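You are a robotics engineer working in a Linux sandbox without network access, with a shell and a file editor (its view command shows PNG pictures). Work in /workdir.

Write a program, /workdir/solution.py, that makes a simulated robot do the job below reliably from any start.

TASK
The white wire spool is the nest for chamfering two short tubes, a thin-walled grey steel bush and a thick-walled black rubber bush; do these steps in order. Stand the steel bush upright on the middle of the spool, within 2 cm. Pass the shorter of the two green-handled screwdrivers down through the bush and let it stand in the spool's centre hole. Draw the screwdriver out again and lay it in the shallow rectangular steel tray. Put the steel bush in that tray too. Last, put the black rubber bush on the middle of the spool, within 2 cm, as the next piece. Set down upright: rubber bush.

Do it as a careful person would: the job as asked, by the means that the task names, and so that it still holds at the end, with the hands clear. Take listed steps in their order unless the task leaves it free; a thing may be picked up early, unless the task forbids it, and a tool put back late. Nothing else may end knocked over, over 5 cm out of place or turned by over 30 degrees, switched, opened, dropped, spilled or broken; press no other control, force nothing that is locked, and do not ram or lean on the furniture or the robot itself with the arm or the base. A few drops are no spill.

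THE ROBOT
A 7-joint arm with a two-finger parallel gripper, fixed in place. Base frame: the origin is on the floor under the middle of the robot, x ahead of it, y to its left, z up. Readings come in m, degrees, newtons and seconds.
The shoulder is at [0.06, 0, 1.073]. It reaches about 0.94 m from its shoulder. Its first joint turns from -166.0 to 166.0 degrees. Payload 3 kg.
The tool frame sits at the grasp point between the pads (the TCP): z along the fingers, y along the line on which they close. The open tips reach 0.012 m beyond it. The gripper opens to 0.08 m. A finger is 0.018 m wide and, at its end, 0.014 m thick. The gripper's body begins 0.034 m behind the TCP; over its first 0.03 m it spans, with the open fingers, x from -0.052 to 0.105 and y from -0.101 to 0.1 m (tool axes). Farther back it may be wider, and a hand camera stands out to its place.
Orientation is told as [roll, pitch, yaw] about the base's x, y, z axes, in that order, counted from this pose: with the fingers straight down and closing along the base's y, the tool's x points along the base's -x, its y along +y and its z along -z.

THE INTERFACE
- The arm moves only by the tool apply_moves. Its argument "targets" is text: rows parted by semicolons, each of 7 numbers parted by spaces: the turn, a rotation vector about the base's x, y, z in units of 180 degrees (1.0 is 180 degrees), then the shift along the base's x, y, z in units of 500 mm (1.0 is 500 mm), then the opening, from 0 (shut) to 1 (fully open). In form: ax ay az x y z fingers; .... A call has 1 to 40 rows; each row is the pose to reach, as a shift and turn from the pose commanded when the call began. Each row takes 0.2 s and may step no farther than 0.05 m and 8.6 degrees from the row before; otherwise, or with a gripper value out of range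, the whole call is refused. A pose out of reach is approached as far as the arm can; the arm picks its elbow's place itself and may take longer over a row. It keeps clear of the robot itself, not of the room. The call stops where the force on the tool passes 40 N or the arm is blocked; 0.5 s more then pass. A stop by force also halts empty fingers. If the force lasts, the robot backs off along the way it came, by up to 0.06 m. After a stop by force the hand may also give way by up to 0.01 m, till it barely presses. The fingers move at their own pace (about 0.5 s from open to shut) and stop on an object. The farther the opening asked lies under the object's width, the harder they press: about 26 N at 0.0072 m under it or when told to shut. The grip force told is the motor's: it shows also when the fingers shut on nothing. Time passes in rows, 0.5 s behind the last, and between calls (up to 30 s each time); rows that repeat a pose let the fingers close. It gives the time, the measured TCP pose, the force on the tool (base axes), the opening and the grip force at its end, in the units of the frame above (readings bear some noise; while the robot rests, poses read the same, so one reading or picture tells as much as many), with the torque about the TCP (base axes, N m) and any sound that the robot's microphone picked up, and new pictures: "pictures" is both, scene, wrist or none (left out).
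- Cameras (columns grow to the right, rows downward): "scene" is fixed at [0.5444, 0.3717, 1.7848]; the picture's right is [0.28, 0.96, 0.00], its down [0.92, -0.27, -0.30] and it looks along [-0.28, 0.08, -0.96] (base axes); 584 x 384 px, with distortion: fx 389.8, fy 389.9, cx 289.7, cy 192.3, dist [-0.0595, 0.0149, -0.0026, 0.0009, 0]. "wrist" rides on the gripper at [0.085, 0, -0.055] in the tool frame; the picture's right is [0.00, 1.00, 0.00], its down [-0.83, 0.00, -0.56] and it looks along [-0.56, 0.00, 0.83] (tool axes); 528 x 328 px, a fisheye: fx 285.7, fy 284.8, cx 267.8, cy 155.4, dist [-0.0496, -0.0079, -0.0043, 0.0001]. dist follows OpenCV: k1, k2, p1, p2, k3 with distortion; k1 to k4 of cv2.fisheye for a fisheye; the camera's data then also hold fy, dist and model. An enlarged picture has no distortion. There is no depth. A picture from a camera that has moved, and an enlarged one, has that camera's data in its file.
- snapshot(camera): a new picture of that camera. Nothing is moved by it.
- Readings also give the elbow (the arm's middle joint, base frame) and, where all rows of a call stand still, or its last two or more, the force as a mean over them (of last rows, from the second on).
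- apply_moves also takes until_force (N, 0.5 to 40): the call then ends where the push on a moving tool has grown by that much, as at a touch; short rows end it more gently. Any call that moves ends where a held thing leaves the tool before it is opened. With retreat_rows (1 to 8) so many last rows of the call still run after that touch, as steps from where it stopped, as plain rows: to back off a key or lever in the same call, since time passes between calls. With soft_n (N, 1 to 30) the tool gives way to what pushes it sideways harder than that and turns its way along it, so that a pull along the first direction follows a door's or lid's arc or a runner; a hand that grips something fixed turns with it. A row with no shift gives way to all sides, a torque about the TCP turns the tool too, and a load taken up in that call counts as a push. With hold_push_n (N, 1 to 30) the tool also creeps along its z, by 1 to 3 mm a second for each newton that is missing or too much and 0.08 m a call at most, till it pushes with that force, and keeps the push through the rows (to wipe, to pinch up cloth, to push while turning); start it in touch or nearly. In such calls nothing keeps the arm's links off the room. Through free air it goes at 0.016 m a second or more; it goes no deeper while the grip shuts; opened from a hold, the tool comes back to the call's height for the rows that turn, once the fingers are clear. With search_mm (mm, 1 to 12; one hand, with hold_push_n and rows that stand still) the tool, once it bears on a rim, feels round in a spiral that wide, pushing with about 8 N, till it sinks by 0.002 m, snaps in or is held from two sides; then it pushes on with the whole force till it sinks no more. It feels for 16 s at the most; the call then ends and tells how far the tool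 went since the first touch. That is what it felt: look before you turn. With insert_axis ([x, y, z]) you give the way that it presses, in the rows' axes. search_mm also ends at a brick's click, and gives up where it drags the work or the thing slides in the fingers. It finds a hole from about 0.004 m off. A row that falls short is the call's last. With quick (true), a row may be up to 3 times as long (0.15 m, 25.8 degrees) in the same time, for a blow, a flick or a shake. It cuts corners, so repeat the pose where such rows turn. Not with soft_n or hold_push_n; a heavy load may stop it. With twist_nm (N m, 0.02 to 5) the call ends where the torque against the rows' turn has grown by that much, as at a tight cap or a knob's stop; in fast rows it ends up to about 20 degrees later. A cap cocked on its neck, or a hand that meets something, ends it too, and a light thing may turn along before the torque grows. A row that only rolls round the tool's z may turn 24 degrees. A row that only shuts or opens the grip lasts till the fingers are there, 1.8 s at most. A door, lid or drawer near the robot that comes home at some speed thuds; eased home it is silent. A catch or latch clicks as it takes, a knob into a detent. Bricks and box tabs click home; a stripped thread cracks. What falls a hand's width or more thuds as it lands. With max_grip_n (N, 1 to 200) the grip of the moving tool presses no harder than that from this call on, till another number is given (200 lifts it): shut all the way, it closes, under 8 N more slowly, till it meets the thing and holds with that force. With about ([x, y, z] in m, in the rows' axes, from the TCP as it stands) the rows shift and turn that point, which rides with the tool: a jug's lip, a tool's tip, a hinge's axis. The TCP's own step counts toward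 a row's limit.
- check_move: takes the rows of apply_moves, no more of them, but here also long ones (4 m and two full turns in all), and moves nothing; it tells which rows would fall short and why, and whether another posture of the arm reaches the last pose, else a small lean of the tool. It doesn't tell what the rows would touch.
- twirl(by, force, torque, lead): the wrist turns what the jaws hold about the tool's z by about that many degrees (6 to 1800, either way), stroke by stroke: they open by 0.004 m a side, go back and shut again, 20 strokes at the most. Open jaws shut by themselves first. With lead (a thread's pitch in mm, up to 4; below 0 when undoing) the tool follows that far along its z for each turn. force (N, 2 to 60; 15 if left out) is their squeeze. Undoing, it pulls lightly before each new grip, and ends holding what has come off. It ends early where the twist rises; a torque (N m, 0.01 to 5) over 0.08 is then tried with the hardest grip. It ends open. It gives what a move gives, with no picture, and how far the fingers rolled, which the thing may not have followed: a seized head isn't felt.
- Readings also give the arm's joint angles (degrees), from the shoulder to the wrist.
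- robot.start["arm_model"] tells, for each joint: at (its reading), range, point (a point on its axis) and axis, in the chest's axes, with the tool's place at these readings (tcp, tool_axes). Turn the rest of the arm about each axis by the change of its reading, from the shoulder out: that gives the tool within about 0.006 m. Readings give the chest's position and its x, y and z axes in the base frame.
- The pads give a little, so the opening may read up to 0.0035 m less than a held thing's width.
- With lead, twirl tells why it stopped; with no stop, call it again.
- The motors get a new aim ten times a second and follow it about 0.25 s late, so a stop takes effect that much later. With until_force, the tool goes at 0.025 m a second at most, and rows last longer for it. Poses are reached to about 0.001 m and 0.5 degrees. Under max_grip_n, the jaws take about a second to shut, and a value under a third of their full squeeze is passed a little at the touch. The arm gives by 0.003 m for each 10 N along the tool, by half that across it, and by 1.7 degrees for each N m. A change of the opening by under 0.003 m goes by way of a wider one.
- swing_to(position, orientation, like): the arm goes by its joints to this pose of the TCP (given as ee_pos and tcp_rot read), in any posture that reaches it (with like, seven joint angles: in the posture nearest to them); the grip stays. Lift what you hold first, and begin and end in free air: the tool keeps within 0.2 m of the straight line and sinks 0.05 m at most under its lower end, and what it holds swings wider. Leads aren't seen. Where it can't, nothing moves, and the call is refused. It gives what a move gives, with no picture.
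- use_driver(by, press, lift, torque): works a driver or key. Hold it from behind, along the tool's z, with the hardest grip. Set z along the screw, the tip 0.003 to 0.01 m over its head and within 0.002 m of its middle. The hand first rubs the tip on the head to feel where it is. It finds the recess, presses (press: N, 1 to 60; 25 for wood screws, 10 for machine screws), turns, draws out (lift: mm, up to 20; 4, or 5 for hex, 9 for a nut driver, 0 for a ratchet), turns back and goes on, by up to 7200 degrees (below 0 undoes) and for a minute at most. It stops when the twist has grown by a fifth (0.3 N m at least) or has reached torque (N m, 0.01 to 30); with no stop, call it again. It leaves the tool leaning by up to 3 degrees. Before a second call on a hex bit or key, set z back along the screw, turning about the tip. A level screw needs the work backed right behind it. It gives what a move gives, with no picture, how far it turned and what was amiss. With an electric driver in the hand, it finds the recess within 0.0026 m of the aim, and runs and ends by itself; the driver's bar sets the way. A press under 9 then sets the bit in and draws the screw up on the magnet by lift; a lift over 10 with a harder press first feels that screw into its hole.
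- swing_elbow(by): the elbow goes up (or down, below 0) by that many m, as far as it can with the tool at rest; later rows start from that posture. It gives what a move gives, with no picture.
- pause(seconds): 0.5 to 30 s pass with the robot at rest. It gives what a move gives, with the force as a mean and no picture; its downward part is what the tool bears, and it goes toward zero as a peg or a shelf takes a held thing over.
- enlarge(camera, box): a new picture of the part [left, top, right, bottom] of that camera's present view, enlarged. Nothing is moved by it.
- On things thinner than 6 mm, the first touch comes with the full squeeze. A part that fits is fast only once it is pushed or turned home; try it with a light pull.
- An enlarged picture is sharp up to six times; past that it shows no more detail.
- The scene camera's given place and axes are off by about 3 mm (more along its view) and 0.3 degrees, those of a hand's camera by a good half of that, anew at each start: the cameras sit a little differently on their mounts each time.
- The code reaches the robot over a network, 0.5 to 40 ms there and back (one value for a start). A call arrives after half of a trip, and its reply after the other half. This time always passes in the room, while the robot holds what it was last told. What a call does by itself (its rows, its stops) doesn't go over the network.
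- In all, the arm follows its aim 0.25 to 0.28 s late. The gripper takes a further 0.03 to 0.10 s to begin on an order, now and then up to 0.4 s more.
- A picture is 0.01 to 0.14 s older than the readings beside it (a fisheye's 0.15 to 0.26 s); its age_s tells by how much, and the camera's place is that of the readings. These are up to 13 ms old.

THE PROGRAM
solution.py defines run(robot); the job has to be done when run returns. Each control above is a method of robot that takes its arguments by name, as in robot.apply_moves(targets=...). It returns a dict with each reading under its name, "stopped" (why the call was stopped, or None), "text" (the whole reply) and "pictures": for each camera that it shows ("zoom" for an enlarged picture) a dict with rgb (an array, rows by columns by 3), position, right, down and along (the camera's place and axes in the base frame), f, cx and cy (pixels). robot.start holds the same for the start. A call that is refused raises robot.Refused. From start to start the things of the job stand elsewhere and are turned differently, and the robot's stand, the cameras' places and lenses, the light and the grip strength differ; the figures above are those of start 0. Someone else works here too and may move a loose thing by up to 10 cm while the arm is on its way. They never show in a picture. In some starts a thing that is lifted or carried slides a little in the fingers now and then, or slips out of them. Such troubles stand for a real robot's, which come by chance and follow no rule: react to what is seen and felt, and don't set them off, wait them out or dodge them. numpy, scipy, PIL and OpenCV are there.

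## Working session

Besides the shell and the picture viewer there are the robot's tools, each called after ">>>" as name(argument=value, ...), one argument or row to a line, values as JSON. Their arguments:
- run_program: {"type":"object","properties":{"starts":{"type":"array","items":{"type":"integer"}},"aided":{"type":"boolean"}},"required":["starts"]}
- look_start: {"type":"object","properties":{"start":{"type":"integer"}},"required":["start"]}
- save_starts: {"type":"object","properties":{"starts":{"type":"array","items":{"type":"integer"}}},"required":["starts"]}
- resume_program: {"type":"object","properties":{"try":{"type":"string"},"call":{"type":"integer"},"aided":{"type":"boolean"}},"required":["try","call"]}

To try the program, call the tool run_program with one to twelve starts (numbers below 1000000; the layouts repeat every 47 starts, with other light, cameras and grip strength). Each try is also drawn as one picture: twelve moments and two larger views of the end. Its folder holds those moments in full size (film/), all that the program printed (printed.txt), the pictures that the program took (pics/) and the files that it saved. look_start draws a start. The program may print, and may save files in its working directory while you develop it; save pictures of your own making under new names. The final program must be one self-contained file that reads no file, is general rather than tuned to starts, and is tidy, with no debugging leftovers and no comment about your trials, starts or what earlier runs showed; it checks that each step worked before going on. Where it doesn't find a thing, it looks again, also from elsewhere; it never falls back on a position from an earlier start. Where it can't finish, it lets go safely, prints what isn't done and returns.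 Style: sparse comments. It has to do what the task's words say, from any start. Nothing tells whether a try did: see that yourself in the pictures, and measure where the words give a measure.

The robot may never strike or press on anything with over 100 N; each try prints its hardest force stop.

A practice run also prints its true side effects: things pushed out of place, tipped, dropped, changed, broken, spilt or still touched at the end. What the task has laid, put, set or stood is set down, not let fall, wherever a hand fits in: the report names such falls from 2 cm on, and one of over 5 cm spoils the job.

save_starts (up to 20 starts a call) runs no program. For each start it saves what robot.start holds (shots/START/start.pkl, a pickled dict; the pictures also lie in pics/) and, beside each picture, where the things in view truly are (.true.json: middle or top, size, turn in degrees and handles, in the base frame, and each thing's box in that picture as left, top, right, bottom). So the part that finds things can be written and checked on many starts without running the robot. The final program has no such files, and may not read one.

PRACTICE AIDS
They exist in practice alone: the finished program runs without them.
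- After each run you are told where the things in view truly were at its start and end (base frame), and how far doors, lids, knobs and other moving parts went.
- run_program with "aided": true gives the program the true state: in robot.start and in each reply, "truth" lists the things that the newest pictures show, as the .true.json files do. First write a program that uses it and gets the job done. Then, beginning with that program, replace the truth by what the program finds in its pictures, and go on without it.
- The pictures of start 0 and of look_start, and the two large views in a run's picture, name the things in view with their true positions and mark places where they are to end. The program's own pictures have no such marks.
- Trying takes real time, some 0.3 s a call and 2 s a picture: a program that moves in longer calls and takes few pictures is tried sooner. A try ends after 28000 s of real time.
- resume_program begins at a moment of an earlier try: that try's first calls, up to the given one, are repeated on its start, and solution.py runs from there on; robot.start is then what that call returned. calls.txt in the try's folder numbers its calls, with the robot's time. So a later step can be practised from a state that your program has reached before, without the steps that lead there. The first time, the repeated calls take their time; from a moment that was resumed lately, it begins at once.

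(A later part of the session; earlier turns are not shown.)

```bash
cd /workdir && cat src/a_head.py src/b_arm.py
```

```text
"""Nest a steel bush on the spool, pass a screwdriver through it, clear both into the tray, nest the rubber bush."""
from collections import namedtuple
from contextlib import suppress

import cv2
import numpy as np
from scipy import interpolate, ndimage, optimize
from scipy.spatial.transform import Rotation

BENCH = 0.76
SPOOL_TOP, SPOOL_RADIUS, HOLE_RADIUS = BENCH + 0.055, 0.056, 0.010
TRAY_FLOOR, TRAY_RIM, TRAY_HALF = BENCH + 0.004, BENCH + 0.025, np.array([0.110, 0.075])

Tube = namedtuple('Tube', 'outer inner height lying_height')
BUSHES = {'steel': Tube(0.016, 0.01385, 0.020, 0.0157), 'rubber': Tube(0.0147, 0.004, 0.026, 0.013)}
# The steel bush's wall is thicker at its foot than at its top.
STEEL_FOOT = Tube(0.0164, 0.0134, 0.020, 0.0157)

# Along the screwdriver, from the middle of its grip toward its tip.
BUTT, COLLAR, TIP, GRIP_RADIUS = -0.023, 0.045, 0.100, 0.010

NAMES = {'spool': 'spool', 'tray': 'tray', 'steel': 'steel bush', 'rubber': 'rubber bush',
         'driver': 'short screwdriver'}
LOOSE = ('driver', 'steel', 'rubber')
HELD_WIDTH = {'steel': (0.028, 0.035), 'rubber': (0.021, 0.032), 'driver': (0.014, 0.024)}
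OPEN_WIDTH = {'steel': 0.050, 'rubber': 0.048, 'driver': 0.040}
FULL_WIDTH = 0.08

CAMERA_PLACE = np.array([0.085, 0.0, -0.055])
CAMERA_ALONG, CAMERA_DOWN = np.array([-0.562, 0.0, 0.827]), np.array([-0.827, 0.0, -0.562])
REACH, WIRE_REACH = 0.98, 0.32

MAST = np.array([-0.16, 0.168, 0.0])
# Postures that fold the arm back over its shoulder, past the mast, and unfold it in front.
ROUND_THE_MAST = np.radians([[50, -45, 75, 110, 30, 110, 95], [75, -80, 35, 100, 25, 110, 60],
                             [75, -80, 0, 110, 25, 110, 45], [60, -52, 0, 122, 12, 88, 45],
                             [45, -25, 0, 135, 0, 65, 45]])

UP = np.array([0.0, 0.0, 1.0])
HAND_DOWN = np.diag([-1.0, 1.0, -1.0])
NO_POINTS = np.empty((0, 3))

Thing = namedtuple('Thing', 'centre axis')
Pose = namedtuple('Pose', 'p R')
Step = namedtuple('Step', 'name placings target words')


class Setback(Exception):
    """A step did not go as planned; the job looks again and goes on from what it sees."""


class Slip(Setback):
    def __init__(self, name, release):
        super().__init__(f'the {NAMES[name]} slipped out of the fingers')
        self.name, self.release = name, release


class Lost(Exception):
    """A thing of the job is nowhere to be seen."""


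def unit(v):
    return v / (np.linalg.norm(v, axis=-1, keepdims=True) + 1e-12)


def heading(degrees):
    a = np.radians(degrees)
    return np.stack([np.cos(a), np.sin(a), np.zeros_like(a)], -1)


def bearing(v):
    return np.degrees(np.arctan2(v[..., 1], v[..., 0]))


def level_distance(a, b):
    return np.linalg.norm(a[..., :2] - b[..., :2], axis=-1)


def at_height(p, z):
    return np.array([p[0], p[1], z])


def best_fit(fits):
    return max(fits, key=lambda fit: fit[0])


def upright(thing):
    return abs(thing.axis[2]) > 0.9


def top_up(thing):
    return thing.axis[2] > 0.9


def hand_axes(azimuth, tilt):
    """Tool axes with the camera toward `azimuth`, and the fingers leaning that way by `tilt`."""
    ahead, t = heading(azimuth), np.radians(tilt)
    x, z = ahead * np.cos(t) + UP * np.sin(t), ahead * np.sin(t) - UP * np.cos(t)
    return np.column_stack([x, np.cross(z, x), z])


def to_tool(pose, thing):
    return Thing(pose.R.T @ (thing.centre - pose.p), pose.R.T @ thing.axis)


def to_room(pose, thing):
    return Thing(pose.p + pose.R @ thing.centre, pose.R @ thing.axis)


def shifted(pose, by):
    return Pose(pose.p + by, pose.R)


def raised(pose, by):
    return shifted(pose, by * UP)


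def tray_distance(tray, points):
    """Signed level distance from the tray's rim, below zero inside."""
    offset = points - tray.centre
    q = np.abs(np.stack([offset @ tray.axis, offset @ np.cross(UP, tray.axis)], -1)) - TRAY_HALF
    return np.linalg.norm(np.maximum(q, 0), axis=-1) + np.minimum(q.max(-1), 0)


def floor_under(things, point):
    if 'spool' in things and level_distance(point, things['spool'].centre) < SPOOL_RADIUS:
        return SPOOL_TOP
    return TRAY_FLOOR if 'tray' in things and tray_distance(things['tray'], point) < 0 else BENCH


def box_points(xs, ys, zs, spacing):
    ranges = [np.linspace(a, b, max(2, int(abs(b - a) / spacing) + 2)) for a, b in (xs, ys, zs)]
    return np.stack(np.meshgrid(*ranges), -1).reshape(-1, 3)


def finger_points(width):
    parts = []
    for side in (1, -1):
        y = side * (width / 2 + np.array([0, 0.014, 0.027]))
        parts += [box_points((-0.009, 0.009), y[:2], (-0.012, 0.012), 0.01),
                  box_points((-0.011, 0.011), y[1:], (-0.034, -0.022), 0.012)]
    return np.vstack(parts)


HAND_POINTS = np.vstack([
    box_points((-0.019, 0.019), (-0.103, 0.103), (-0.034, -0.036), 0.02),
    box_points((-0.031, 0.031), (-0.103, 0.103), (-0.08, -0.12), 0.04),
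    box_points((-0.054, -0.03), (-0.017, 0.017), (-0.047, -0.088), 0.025),
    np.linspace((-0.054, -0.017, -0.047), (-0.054, 0.017, -0.047), 7),
    box_points((0.074, 0.098), (-0.014, 0.014), (-0.051, -0.088), 0.025),
    box_points((0.104, 0.109), (-0.014, 0.014), (-0.065, -0.08), 0.03),
    box_points((-0.045, 0.045), (-0.09, 0.06), (-0.125, -0.17), 0.05)])


def body_spheres(name, thing):
    """Centres and radii of spheres that together stand for a bush or the screwdriver."""
    if name == 'driver':
        along = np.linspace(BUTT + 0.006, TIP - 0.003, 15)
        return thing.centre + along[:, None] * thing.axis, np.where(along < COLLAR - 0.004, GRIP_RADIUS, 0.003)
    tube = BUSHES[name]
    return thing.centre[None], np.array([np.hypot(tube.outer, tube.height / 2)])


class Kinematics:
    def __init__(self, start):
        model, chest = start['arm_model'], np.array(start['chest position'])
        self.zero = np.radians(model['at'])
        self.low, self.high = np.radians(model['range']).T
        self.points, self.axes = np.array(model['point']) + chest, unit(np.array(model['axis']))
        self.tcp, self.tool = np.array(model['tcp']) + chest, np.array(model['tool_axes']).T
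        self.shoulder = self.points[1]
        self.skews = np.array([np.cross(np.eye(3), axis) for axis in self.axes])

    def forward(self, q):
        """Tool places, tool axes, joint points and joint axes for a batch of postures."""
        n = len(q)
        R, shift = np.tile(np.eye(3), (n, 1, 1)), np.zeros((n, 3))
        points, axes = np.empty((n, 7, 3)), np.empty((n, 7, 3))
        for j, skew in enumerate(self.skews):
            points[:, j], axes[:, j] = R @ self.points[j] + shift, R @ self.axes[j]
            angle = (q[:, j] - self.zero[j])[:, None, None]
            R = R @ (np.eye(3) + np.sin(angle) * skew + (1 - np.cos(angle)) * (skew @ skew))
            shift = points[:, j] - R @ self.points[j]
        return R @ self.tcp + shift, R @ self.tool, points, axes

    def solve(self, poses, steps=50):
        """Elbow-up postures for the poses, and how awkward each is (infinite when out of reach)."""
        p, R = np.array([pose.p for pose in poses]), np.array([pose.R for pose in poses])
        middle, half = (self.high + self.low) / 2, (self.high - self.low) / 2
        q = np.tile(np.radians([0.0, 20, 0, 110, 0, 50, 0]), (len(p), 1))
        q[:, 0] = np.radians(bearing(p - 0.2 * R[:, :, 2] - self.shoulder))
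        roll = q[:, 0] + np.radians(90 - bearing(R[:, :, 1]))
        q[:, 6] = (roll - middle[6] + np.pi) % (2 * np.pi) - np.pi + middle[6]
        for step in range(steps):
            at, turn, points, axes = self.forward(q)
            error = np.c_[p - at, 0.3 * Rotation.from_matrix(R @ turn.transpose(0, 2, 1)).as_rotvec()]
            miss = np.linalg.norm(error, axis=1)
            error *= np.minimum(1, 0.1 / (miss + 1e-9))[:, None]
            Jt = np.concatenate([np.cross(axes, at[:, None] - points), 0.3 * axes], 2)
            J = Jt.transpose(0, 2, 1)
            inward = -0.15 * ((q - middle) / half) ** 5 * (step < steps - 10)
            rest = np.linalg.solve(J @ Jt + 6e-4 * np.eye(6), error[..., None] - J @ inward[..., None])
            q = np.clip(q + inward + (Jt @ rest)[..., 0], self.low, self.high)
        room = np.degrees(np.minimum(q - self.low, self.high - q))
        room[:, 3] = np.minimum(room[:, 3], np.degrees(q[:, 3]) - 26)
        cost = np.sum(np.maximum(0, 1 - room / 30) ** 2, 1) * 3 + 0.3 * np.abs(q[:, 2]) + 0.2 * np.abs(q[:, 4])
        return q, np.where((miss < 0.001) & (room.min(1) > 2), cost, np.inf)


def between(a, b, step=0.04, turn=7.0):
    """Evenly spaced poses on the straight way from a to b, without a."""
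    spin = Rotation.from_matrix(b.R @ a.R.T).as_rotvec()
    n = int(max(np.linalg.norm(b.p - a.p) / step, np.degrees(np.linalg.norm(spin)) / turn)) + 1
    return [Pose(a.p + (b.p - a.p) * k / n, Rotation.from_rotvec(spin * k / n).as_matrix() @ a.R)
            for k in range(1, n + 1)]


def before_stop(way, rest):
    """Where on its way the hand was when the cause arose that brought it to rest; a stop takes some rows to act."""
    points = interpolate.make_interp_spline(np.arange(len(way)), [pose.p for pose in way], k=1)
    rows = np.arange(0, len(way) - 0.95, 0.1)
    row = rows[np.argmin(np.linalg.norm(points(rows) - rest.p, axis=1))]
    row = max(0, row - (4.0 if row < len(way) - 2.3 else 2.7))
    return Pose(points(row), way[round(row)].R)


class Arm:
    def __init__(self, robot):
        self.robot, self.kinematics = robot, Kinematics(robot.start)
        self.held, self.in_hand = None, None
        self.opening = FULL_WIDTH
        self.read(robot.start)
        self.aim = self.pose

    def read(self, reply):
        R = Rotation.from_euler('xyz', reply['tcp_rot'], degrees=True).as_matrix() @ HAND_DOWN
        self.pose = Pose(np.array(reply['ee_pos'], float), R)
        self.joints, self.width = np.radians(reply['joint angles']), reply['gripper_width']

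    def rows(self, poses):
        rows, last = [], np.zeros(3)
        for p, R in poses:
            turn = Rotation.from_matrix(R @ self.aim.R.T).as_rotvec()
            last = min(turn, turn - 2 * np.pi * unit(turn), key=lambda option: np.linalg.norm(option - last))
            rows.append([*last / np.pi, *(p - self.aim.p) / 0.5, self.opening / FULL_WIDTH])
        return ';'.join(' '.join(f'{value:.5f}' for value in row) for row in rows)

    def can_follow(self, poses):
        stride = len(poses) // 36 + 1
        try:
            reply = self.robot.check_move(targets=self.rows(poses[:-1:stride] + poses[-1:]))
        except self.robot.Refused:
            return False
        return 'fall short' not in reply['text']

    def follow(self, poses, **options):
        """Go through the poses; False where the arm was stopped or fell short."""
        for first in range(0, len(poses), 24):
            start, part = self.aim, poses[first:first + 24]
            reply = self.robot.apply_moves(targets=self.rows(part), **options)
            self.read(reply)
            arrived = not reply['stopped'] and np.linalg.norm(self.pose.p - part[-1].p) < 0.015
            self.aim = part[-1] if arrived else self.pose
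            self.check_hold([start] + part if reply['stopped'] else None)
            if not arrived:
                return False
        return True

    def check_hold(self, way=None):
        if self.held and self.width < 0.6 * HELD_WIDTH[self.held][0]:
            name, self.held = self.held, None
            raise Slip(name, to_room(before_stop(way, self.pose) if way else self.pose, self.in_hand))

    def go(self, poses):
        if not self.follow(poses + poses[-1:]):
            raise Setback('the arm was stopped on its way')

    def move(self, pose, step=0.03):
        self.go(between(self.aim, pose, step))

    def settle(self, pose):
        """Move to the pose and take out what the arm falls short of it."""
        self.move(pose, 0.015)
        for _ in range(3):
            if np.linalg.norm(self.pose.p - pose.p) < 0.0008:
                break
            self.aim = Pose(self.pose.p, self.aim.R)
            self.move(pose, 0.002)

    def lower(self, z, slow_from, force=3.0):
        """Go straight down to the height z, more slowly near the end; True where a touch ended it."""
        near, end = (Pose(at_height(self.aim.p, min(height, self.aim.p[2])), self.aim.R) for height in (slow_from, z))
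        return not (self.follow(between(self.aim, near, 0.005), until_force=force)
                    and self.follow(between(near, end, 0.002), until_force=force))

    def rise(self, by, step=0.012):
        self.move(raised(self.aim, by), step)

    def drag(self, by):
        """Slide the hand along while it presses lightly on what is under it."""
        self.follow(between(self.aim, shifted(self.aim, by), 0.004), hold_push_n=4)
        self.aim = Pose(self.pose.p, self.aim.R)

    def swing(self, pose, joints):
        angles = Rotation.from_matrix(pose.R @ HAND_DOWN).as_euler('xyz', degrees=True)
        try:
            reply = self.robot.swing_to(position=pose.p.tolist(), orientation=angles.tolist(),
                                        like=np.degrees(joints).tolist())
        except self.robot.Refused:
            return False
        self.read(reply)
        self.aim = self.pose
        self.check_hold()
        return not reply['stopped']

    def come_round_mast(self):
        """Where the forearm lies behind the mast on the robot's stand, bring it round to the front."""
        elbow, wrist = self.kinematics.forward(self.joints[None])[2][0, 3:5]
        ahead = unit((wrist - elbow) * [1, 1, 0])
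        if ahead @ (MAST - elbow) < 0.1 or np.cross(ahead, MAST - elbow)[2] > 0.07:
            return
        for p, R, joints in zip(*self.kinematics.forward(ROUND_THE_MAST)[:2], ROUND_THE_MAST):
            if not self.swing(Pose(p, R), joints):
                raise Setback('the arm could not get round the mast')

    def open(self, width):
        self.held = None
        for self.opening in np.linspace(self.width, width, 3)[1:].clip(0, FULL_WIDTH):
            self.follow([self.aim] * 2)

    def grip(self, name, thing):
        self.opening = 0.0
        self.follow([self.aim] * 4)
        low, high = HELD_WIDTH[name]
        if not low < self.width < high:
            self.open(OPEN_WIDTH[name])
            raise Setback(f'the fingers did not get the {NAMES[name]}')
        centre, axis = to_tool(self.pose, thing)
        self.held, self.in_hand = name, Thing(centre * [1, 0, 1], unit(axis * [1, 0, 1]))

    def wait(self, seconds):
        self.read(self.robot.pause(seconds=seconds))
        self.check_hold()

    def spheres(self, joints=None):
        """Centres and radii of spheres that cover the arm's links."""
        _, _, points, axes = self.kinematics.forward((self.joints if joints is None else joints)[None])
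        chain = [self.kinematics.shoulder - 0.3 * UP, *points[0, [1, 3, 5, 6]], points[0, 6] + 0.05 * axes[0, 6]]
        centres = np.vstack([np.linspace(a, b, 8) for a, b in zip(chain, chain[1:])])
        return centres, np.repeat([0.11, 0.12, 0.125, 0.08, 0.06], 8)
```

```bash
cd /workdir && cat src/c_vision.py
```

```text
def sample(image, uv):
    """Bilinear values of the image at the pixels uv; zero outside it."""
    flat = uv.reshape(-1, 2).astype(np.float32)
    padded = np.pad(flat, ((0, -len(flat) % 1024), (0, 0))).reshape(-1, 1024, 2)
    values = cv2.remap(image, padded, None, cv2.INTER_LINEAR)
    return values.reshape(-1, *image.shape[2:])[:len(flat)].reshape(uv.shape[:-1] + image.shape[2:])


def disc(radius):
    size = 2 * int(round(radius)) + 1
    return cv2.getStructuringElement(cv2.MORPH_ELLIPSE, (size, size))


def edge_field(image, sigma):
    """Edge direction as a doubled angle, of length near one on the crest of a clear edge."""
    smooth = cv2.GaussianBlur(image, (0, 0), sigma)
    gx, gy = (cv2.Sobel(smooth, cv2.CV_32F, *order) / 8 for order in ((1, 0), (0, 1)))
    xx, yy, xy = (gx * gx).mean(2), (gy * gy).mean(2), (gx * gy).mean(2)
    size = 2 * int(sigma + 0.8) + 1
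    norm = cv2.dilate(xx + yy, np.ones((size, size), np.uint8)) + (0.045 / (sigma + 0.7)) ** 2
    return np.dstack([(xx - yy) / norm, 2 * xy / norm]).astype(np.float32)


class View:
    """One picture, with its camera's model and the part of it that the robot does not cover."""

    def __init__(self, camera, picture):
        self.camera = camera
        self.rgb = picture['rgb'].astype(np.float32)
        self.eye = np.array(picture['position'], float)
        axes = np.column_stack([picture['right'], picture['down'], picture['along']])
        self.axes = Rotation.from_matrix(axes).as_matrix()
        self.focal = np.array([picture['f'], picture.get('fy', picture['f'])])
        self.middle = np.array([picture['cx'], picture['cy']])
        self.dist, self.fisheye = picture.get('dist'), picture.get('model') == 'fisheye'
        self.log = np.log(self.rgb + 12)
        self.shade = cv2.GaussianBlur(self.log.mean(2), (0, 0), 0.7)
        self.clear = np.zeros(self.shade.shape, np.float32)
        self.clear[1:-1, 1:-1] = 1
        if self.fisheye:
            rows, columns = np.indices(self.shade.shape)
            self.clear[np.hypot(columns - self.middle[0], rows - self.middle[1]) > 0.96 * self.focal[0]] = 0
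        self.fields = {}

    def bend(self, xy):
        if self.dist is None:
            return xy
        d, r2 = self.dist, np.sum(xy * xy, -1, keepdims=True)
        if self.fisheye:
            angle = np.arctan(np.sqrt(r2))
            a2 = angle * angle
            return xy * angle * (1 + a2 * (d[0] + a2 * (d[1] + a2 * (d[2] + a2 * d[3])))) / np.sqrt(r2 + 1e-18)
        r2 = np.minimum(r2, 2.0)
        skew = np.array([d[3], d[2]])
        return xy * (1 + r2 * (d[0] + r2 * (d[1] + r2 * d[4])) + 2 * (xy @ skew)[..., None]) + r2 * skew

    def project(self, points):
        local = (points - self.eye) @ self.axes
        return self.bend(local[..., :2] / np.maximum(local[..., 2:], 1e-4)) * self.focal + self.middle

    def rays(self, uv):
        goal = (uv - self.middle) / self.focal
        xy = goal.copy()
        for _ in range(25):
            xy += goal - self.bend(xy)
        return unit(np.concatenate([xy, np.ones_like(xy[..., :1])], -1)) @ self.axes.T

    def pixel_size(self, point):
        return np.linalg.norm(point - self.eye) / self.focal[0]

    def frames(self, uv, margin):
        return np.all((uv > margin) & (uv < np.array(self.shade.shape[::-1]) - 1 - margin), -1)

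    def sees(self, points):
        return sample(self.clear, self.project(points)) > 0.99

    def cover(self, points):
        """Mark the convex body spanned by the points as blocking the view."""
        ahead = points[(points - self.eye) @ self.axes[:, 2] > 0.01]
        if len(ahead) > 2:
            corners = self.project(ahead).clip(-3000, 3000).round().astype(np.int32)
            cv2.fillConvexPoly(self.clear, cv2.convexHull(corners), 0)

    def cover_spheres(self, centres, radii):
        for centre, radius in zip(centres, radii):
            self.cover(centre + radius * BALL)

    def edges(self, sigma):
        sigma = max(0.7, round(sigma * 2) / 2)
        if sigma not in self.fields:
            self.fields[sigma] = edge_field(self.log, sigma)
        return self.fields[sigma]

    def match(self, points, steps, sigma):
        """For short segments (points, steps): how well an edge runs along each, its length, and whether it shows."""
        uv = self.project(points)
        along = (self.project(points + 0.1 * steps) - uv) * 10
        length = np.linalg.norm(along, axis=-1) + 1e-9
        x, y = along[..., 0] / length, along[..., 1] / length
        field = sample(self.edges(sigma), uv)
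        return field[..., 0] * (y * y - x * x) - field[..., 1] * 2 * x * y, length, sample(self.clear, uv)

    def fit(self, points, steps, sigma):
        """How well edges run along a whole outline, and the share of it in view."""
        match, length, clear = self.match(points, steps, sigma)
        share = length * clear / length.sum(-1, keepdims=True)
        return (match * share).sum(-1) / np.maximum(share.sum(-1), 0.6), share.sum(-1)

    def tone(self, points, quantile=0.5):
        """Log brightness at the visible ones of the points."""
        values = sample(self.shade, self.project(points))[self.sees(points)]
        return np.quantile(values, quantile) if len(values) else np.nan


BALL = unit(box_points((-1, 1), (-1, 1), (-1, 1), 0.9))


class TopView:
    """A square of one level, as a view shows it, resampled on a grid."""

    def __init__(self, view, centre, half, cell):
        ticks = np.arange(-half, half, cell)
        self.cell = cell
        self.points = centre + np.stack([*np.meshgrid(ticks, ticks), np.zeros((len(ticks),) * 2)], -1)
        uv = view.project(self.points)
        coarse = 0.4 * cell / view.pixel_size(centre)
        self.log = sample(cv2.GaussianBlur(view.log, (0, 0), coarse) if coarse > 0.6 else view.log, uv)
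        self.clear = ndimage.binary_erosion(sample(view.clear, uv) > 0.99, iterations=2)
        self.field = edge_field(self.log, 1.0) * self.clear[..., None]

    def response(self, offsets, steps):
        """At each cell, how well edges run along an outline that is laid there."""
        cells = np.round(offsets[:, :2] / self.cell).astype(int)
        reach = np.abs(cells).max()
        kernel = np.zeros((2 * reach + 1, 2 * reach + 1, 2), np.float32)
        x, y = unit(steps)[:, :2].T
        np.add.at(kernel, (cells[:, 1] + reach, cells[:, 0] + reach), np.c_[y * y - x * x, -2 * x * y] / len(x))
        return sum(cv2.filter2D(self.field[..., k], -1, kernel[..., k], borderType=cv2.BORDER_CONSTANT) for k in (0, 1))

    def blur(self, image, size):
        weight = self.clear.astype(np.float32)
        total, share = (cv2.GaussianBlur(a, (0, 0), size / self.cell) for a in (image * weight, weight))
        return total / (share + 1e-3)

    def peaks(self, score, count, apart):
        top = (score == ndimage.maximum_filter(score, int(apart / self.cell) | 1)) & (score > 0)
        rows, columns = np.nonzero(top)
        order = np.argsort(-score[top])[:count]
        return rows[order], columns[order]


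def circle(radius, count=48):
    """Points on a level circle about the origin, and the steps between them."""
    angles = np.arange(count) * 360 / count
    return radius * heading(angles), radius * 2 * np.pi / count * heading(angles + 90)


def climb(score, start, steps, rounds):
    """Pattern search: `score` rates a batch of parameter rows."""
    moves = np.stack(np.meshgrid(*[[0, -1, 1]] * len(start)), -1).reshape(-1, len(start)) * np.array(steps)
    best = np.array(start, float)
    for k in range(rounds):
        for _ in range(6):
            i = np.argmax(score(best + moves / 2 ** k))
            best += moves[i] / 2 ** k
            if i == 0:
                break
    return best


def spool_fit(view, centres, sigma):
    (rim, rim_steps), (hole, hole_steps) = circle(SPOOL_RADIUS, 64), circle(HOLE_RADIUS, 16)
    outer, seen = view.fit(centres[:, None] + rim, rim_steps, sigma)
    return outer + 0.15 * view.fit(centres[:, None] + hole, hole_steps, sigma)[0], seen


def spool_score(view, centre):
    """Edges at the rim, an even bright face, and something dark at its middle."""
    edges, seen = spool_fit(view, centre[None], 1.0)
    face = centre + np.vstack([circle(radius)[0] for radius in (0.04, 0.047)])
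    middle = centre + np.vstack([circle(radius, 16)[0] for radius in (0.003, 0.007, 0.012)])
    uneven = view.tone(face, 0.8) - view.tone(face, 0.3)
    dark = np.nan_to_num(view.tone(face) - view.tone(middle, 0.15), nan=0.4)
    return np.nan_to_num(edges[0] + min(dark, 0.6) - 0.6 - max(0, uneven - 0.25)) if seen[0] > 0.4 else 0.0


def find_spool(view, centre, half):
    top = TopView(view, at_height(centre, SPOOL_TOP), half + SPOOL_RADIUS + 0.02, 0.003)
    found = []
    for point in top.points[top.peaks(top.response(*circle(SPOOL_RADIUS, 120)), 6, 0.03)]:
        for step, rounds in ((0.002, 2), (0.0007, 3)):
            sigma = step / view.pixel_size(point)
            xy = climb(lambda x: spool_fit(view, np.c_[x, [SPOOL_TOP] * len(x)], sigma)[0],
                       point[:2], [step, step], rounds)
            point = at_height(xy, SPOOL_TOP)
        found.append((spool_score(view, point), Thing(point, UP)))
    return sorted(found, key=lambda item: -item[0])


def spool_height(view, centre):
    """The height of the spool's face, as its size in the picture tells it."""
    ways = np.array([[1, 0, 0], [0, 1, 0], (centre - view.eye) / (centre - view.eye)[2]])
    x = np.zeros(3)
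    for step in (0.0014, 0.0005):
        sigma = step / view.pixel_size(centre)
        x = climb(lambda batch: spool_fit(view, centre + batch @ ways, sigma)[0], x, [step, step, 3 * step], 3)
    return centre[2] + x[2]


def tray_outline(angles, inset=0.0):
    long, short = TRAY_HALF - inset
    along, across = np.linspace(0.018 - long, long - 0.018, 40), np.linspace(0.018 - short, short - 0.018, 26)
    points = np.vstack([np.c_[along, np.full(40, side * short)] for side in (1, -1)]
                       + [np.c_[np.full(26, side * long), across] for side in (1, -1)])
    steps = np.repeat([[-0.005, 0], [0.005, 0], [0, 0.005], [0, -0.005]], [40, 40, 26, 26], 0)
    frame = np.stack([heading(angles), heading(angles + 90)], -2)
    return points @ frame, steps @ frame


def tray_fit(view, x, gap, least_seen=0.6):
    """How much darker it is just inside the silhouette than just outside, for rows of (x, y, bearing)."""
    (rim, steps), (base, _) = tray_outline(x[:, 2], 0.001), tray_outline(x[:, 2], 0.006)
    rim, base = (part + np.c_[x[:, :2], [z] * len(x)][:, None] for part, z in ((rim, TRAY_RIM), (base, BENCH + 0.002)))
    outward = unit(np.cross(steps, UP))
    sight = view.eye - base
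    facing = np.sum(sight * outward, -1) > 0.22 * sight[..., 2]
    edge = np.where(facing[..., None], base, rim)
    outside, inside = (view.project(edge + side * gap * outward) for side in (1, -1))
    seen = np.minimum(sample(view.clear, outside), sample(view.clear, inside))
    contrast = np.tanh((sample(view.shade, outside) - sample(view.shade, inside)) / 0.5)
    return (contrast * seen).mean(1) / np.maximum(seen.mean(1), least_seen)


def find_tray(view, centre, half):
    top = TopView(view, at_height(centre, TRAY_RIM - 0.005), half + 0.15, 0.005)
    angles = np.arange(0.0, 180, 4)
    responses = np.array([top.response(*outline) for outline in zip(*tray_outline(angles, 0.002))])
    rows, columns = top.peaks(responses.max(0), 6, 0.02)
    found = []
    for point, angle in zip(top.points[rows, columns], angles[responses.argmax(0)[rows, columns]]):
        x = [*point[:2], angle]
        for gap in (0.009, 0.005, max(0.0025, 1.2 * view.pixel_size(point))):
            x = climb(lambda batch: tray_fit(view, batch, gap), x, [gap / 2, gap / 2, 250 * gap], 2)
        edges = view.fit(tray_outline(x[2], 0.001)[0] + at_height(x, TRAY_RIM), tray_outline(x[2])[1], 1.0)[0]
        found.append((tray_fit(view, x[None], gap)[0] + 0.3 * edges, Thing(at_height(x, TRAY_RIM), heading(x[2]))))
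    return sorted(found, key=lambda item: -item[0])


def find_bench_edge(view, shoulder):
    """The bench's near edge, as a point on it and the way inward: the longest step from dark to bright."""
    def steps(angles, distances):
        inward, along = heading(angles)[:, None, None], heading(angles + 90)[:, None, None]
        lines = distances[:, None, None] * inward + np.arange(-0.7, 0.7, 0.01)[:, None] * along
        uv = view.project(at_height(shoulder, BENCH) + lines)
        shade, seen = sample(view.shade, uv), sample(view.clear, uv)
        return (np.tanh((shade[:, 3:] - shade[:, :-3]) / 0.15) * seen[:, 3:] * seen[:, :-3]).sum(2)

    angles, distances = np.arange(-180.0, 180, 1.5), np.arange(0.12, 0.65, 0.005)
    for _ in range(2):
        score = steps(angles, distances)
        i, j = np.unravel_index(np.argmax(score), score.shape)
        angles, i = angles[i] + np.linspace(-1.5, 1.5, 13), 6
    return Thing(at_height(shoulder, BENCH) + (distances[j] + 0.0075) * heading(angles[i]), heading(angles[i]))


def bush_outline(tube, centres, axes, eye):
    """For a batch of poses: segments of the silhouette and of the edges within it, and how open the bore shows."""
    sight = eye - centres
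    ahead = np.sum(sight * axes, -1, keepdims=True)
    radial = sight - ahead * axes
    aside = np.linalg.norm(radial, axis=-1, keepdims=True) + 1e-9
    a, u = (axes * np.where(ahead < 0, -1, 1))[:, None], unit(radial)[:, None]
    w = np.cross(a, u)
    near, far = (centres[:, None] + a * side * tube.height / 2 for side in (1, -1))
    limb = np.arccos(np.minimum(1, tube.outer / aside))
    k = np.minimum(0.9, tube.height / (np.abs(ahead) + tube.height / 2))
    crossing = (tube.inner ** 2 * (2 - k) - aside ** 2 * k) / (2 * tube.inner * (1 - k) * aside)
    hidden = np.arccos(np.clip(crossing, -1, 1))

    def arc(centre, radius, start, end, count):
        span = (end - start) / count + 0 * limb
        angle = (start + span * (np.arange(count) + 0.5))[..., None]
        return (centre + radius * (np.cos(angle) * u + np.sin(angle) * w),
                radius * span[..., None] * (np.cos(angle) * w - np.sin(angle) * u))

    def side_line(angle):
        points = near + tube.outer * (np.cos(angle) * u + np.sin(angle) * w)
        points = points - a * tube.height * np.linspace(0.1, 0.9, 5)[:, None]
        return points, np.broadcast_to(a * tube.height / 5, points.shape)

    silhouette = [arc(near, tube.outer, limb, 2 * np.pi - limb, 20), arc(far, tube.outer, -limb, limb, 14),
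                  side_line(limb[..., None]), side_line(-limb[..., None])]
    within = [arc(near, tube.inner, 0, 2 * np.pi, 24), arc(near, tube.outer, -limb, limb, 12),
              arc(far, tube.inner, hidden, 2 * np.pi - hidden, 10)]
    openness = np.clip(3 * (np.abs(ahead) - tube.height / 2) / np.hypot(ahead, aside) - 0.3, 0, 1)[:, 0]
    return *([np.concatenate(part, 1) for part in zip(*parts)] for parts in (silhouette, within)), openness


def bush_fit(view, tube, centres, axes, sigma):
    silhouette, within, openness = bush_outline(tube, centres, axes, view.eye)
    share = openness * (0.45 if tube.inner > tube.outer / 2 else 0.2)
    return (1 - share) * view.fit(*silhouette, sigma)[0] + share * view.fit(*within, sigma)[0] + 0.1 * (openness - 1)


def resting_bush(tube, x, floor):
    """Centres and axes for rows of (x, y) standing, or of (x, y, bearing) lying."""
    if x.shape[1] == 2:
        return np.c_[x, [floor + tube.height / 2] * len(x)], np.tile(UP, (len(x), 1))
    return np.c_[x[:, :2], [floor + tube.lying_height] * len(x)], heading(x[:, 2])


def fit_bush(view, tube, point, floor, lying):
    def score(x, blur):
        return bush_fit(view, tube, *resting_bush(tube, x, floor), blur / view.pixel_size(point))

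    best = np.array([*point[:2], 80.0][:2 + lying])
    for reach, count, turns, blur in ((0.015, 11, np.arange(-80, 90, 20), 0.0018),
                                      (0.0036, 7 if lying else 13, np.arange(-12, 13, 6), 0.0006)):
        ticks = np.linspace(-reach, reach, count)
        grid = best + np.stack(np.meshgrid(*[ticks, ticks, turns][:len(best)]), -1).reshape(-1, len(best))
        best = grid[np.argmax(score(grid, blur))]
    best = climb(lambda x: score(x, 0.0004), best, [0.0004, 0.0004, 2][:len(best)], 2)
    centres, axes = resting_bush(tube, best[None], floor)
    return Thing(centres[0], axes[0])


def bush_score(view, tube, thing):
    """Edges where the model has them, an outline that is closed all round, and something dark in it."""
    sigma = 0.0005 / view.pixel_size(thing.centre)
    points, steps = (part[0] for part in bush_outline(tube, thing.centre[None], thing.axis[None], view.eye)[0])
    match, length, clear = view.match(points, steps, sigma)
    outward = unit(view.project(points) - view.project(thing.centre))
    weights = length * np.maximum(0, heading(np.arange(0, 360, 45))[:, :2] @ outward.T) ** 4
    sectors = np.sort((weights * clear) @ match / weights.sum(1))
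    around, inside = (thing.centre + np.vstack([k * (points - thing.centre) for k in scales])
                      for scales in ((1.5, 1.9), (0.2, 0.45, 0.65, 0.85)))
    dark = np.nan_to_num(view.tone(around, 0.6) - view.tone(inside, 0.1))
    return (0.7 * bush_fit(view, tube, thing.centre[None], thing.axis[None], sigma)[0] + 0.3 * sectors[:3].mean()
            - 0.3 * max(0, 0.7 - dark) - 0.03 * (not upright(thing)))


def end_rings(tube, centre, toward, radii, count):
    """Circles of these radii on the end of a bush that faces `toward`."""
    ring = Rotation.align_vectors([toward], [UP])[0].apply(circle(1.0, count)[0])
    return centre + toward * tube.height / 2 + np.asarray(radii)[:, None, None] * ring


def facing_end(view, thing):
    return thing.axis * np.sign(thing.axis @ (view.eye - thing.centre))


def rubber_shows(view, thing):
    """Whether the near end is an even face with a small dark bore (near 1) or not (near -1)."""
    toward = facing_end(view, thing)
    face, bore = (end_rings(BUSHES['rubber'], thing.centre, toward, radii, 36)
                  for radii in ((0.007, 0.009, 0.011), (0.001, 0.002, 0.003)))
    contrast = view.tone(face) - view.tone(bore, 0.25) - (view.tone(face, 0.9) - view.tone(face, 0.1))
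    return np.nan_to_num(np.clip(contrast, -1, 1)) * min(1, 3 * toward @ unit(view.eye - thing.centre))


def best_bush(view, point, floor):
    """The bush, standing or lying, that best explains what shows at the point: score, name and pose."""
    fits = []
    for name, tube in (*BUSHES.items(), ('steel', STEEL_FOOT)):
        for lying in (False, True):
            thing = fit_bush(view, tube, point, floor, lying)
            bonus = 0.12 * rubber_shows(view, thing) - 0.14 if name == 'rubber' else 0
            fits.append((bush_score(view, tube, thing) + bonus, name, thing))
    return best_fit(fits)


def top_shows(view, centre, toward):
    """Whether the steel bush's end that faces `toward` is its top (near 1) or its foot (near -1)."""
    tube, step = BUSHES['steel'], 0.00005
    points = end_rings(tube, centre, toward, np.arange(0.0115, 0.0185, step), 180)
    rings = sample(view.log, view.project(points))
    slopes = ndimage.gaussian_filter(rings, (2, 1.5, 0), order=(1, 0, 0), mode='nearest')
    slopes = np.linalg.norm(slopes, axis=2) * view.sees(points)
    crests = slopes * (slopes == ndimage.maximum_filter1d(slopes, 13, axis=0))
    edges = ndimage.gaussian_filter1d(np.tanh(crests / 0.02) ** 2, 2.5, axis=0)
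    walls = [round((end.outer - end.inner) / step) for end in (tube, STEEL_FOOT)]
    thin, thick = (np.sum(edges[wall:] * edges[:-wall]) for wall in walls)
    return (thin - thick) / (thin + thick + 2)


def bush_spots(view, centre, half, floor, count, allowed):
    """Places on one level where something small stands out."""
    top = TopView(view, at_height(centre, floor + 0.015), half + 0.04, 0.002)
    shade = top.log.mean(2)
    dark = np.clip(top.blur(shade, 0.025) - top.blur(shade, 0.007), -0.2, 0.4)
    strength = np.linalg.norm(top.field, axis=2)
    alone = top.blur(strength, 0.012) - top.blur(strength, 0.035)
    score = (top.response(*circle(0.015)) + dark + 1.5 * alone) * top.clear * allowed(top.points)
    cells = top.peaks(score * (level_distance(top.points, centre) < half), count, 0.025)
    return [(value, point, floor) for value, point in zip(score[cells], top.points[cells])]


def find_strands(view, centre):
    """Points on thin dark lines around the centre, such as the spool's loose wire, and a little past their ends."""
    top = TopView(view, centre, 0.05, 0.0007)
    shown = view.sees(top.points)
    ridges = cv2.morphologyEx(top.log[..., 2], cv2.MORPH_BLACKHAT, disc(0.0025 / top.cell)) > 0.3
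    labels, _ = ndimage.label(ridges & shown, np.ones((3, 3)))
    in_the_open = labels[ndimage.distance_transform_edt(shown) * top.cell > 0.002]
    lines = [k + 1 for k, box in enumerate(ndimage.find_objects(labels))
             if k + 1 in in_the_open and np.hypot(*labels[box].shape) * top.cell > 0.007]
    cells = tuple(np.argwhere(np.isin(labels, lines))[::5].T)
    across = cv2.GaussianBlur(edge_field(top.log, 1.0) * shown[..., None], (0, 0), 0.002 / top.cell)[cells]
    along = heading(bearing(across) / 2 + 90)
    return (top.points[cells] + np.linspace(-0.01, 0.01, 5)[:, None, None] * along).reshape(-1, 3)
```

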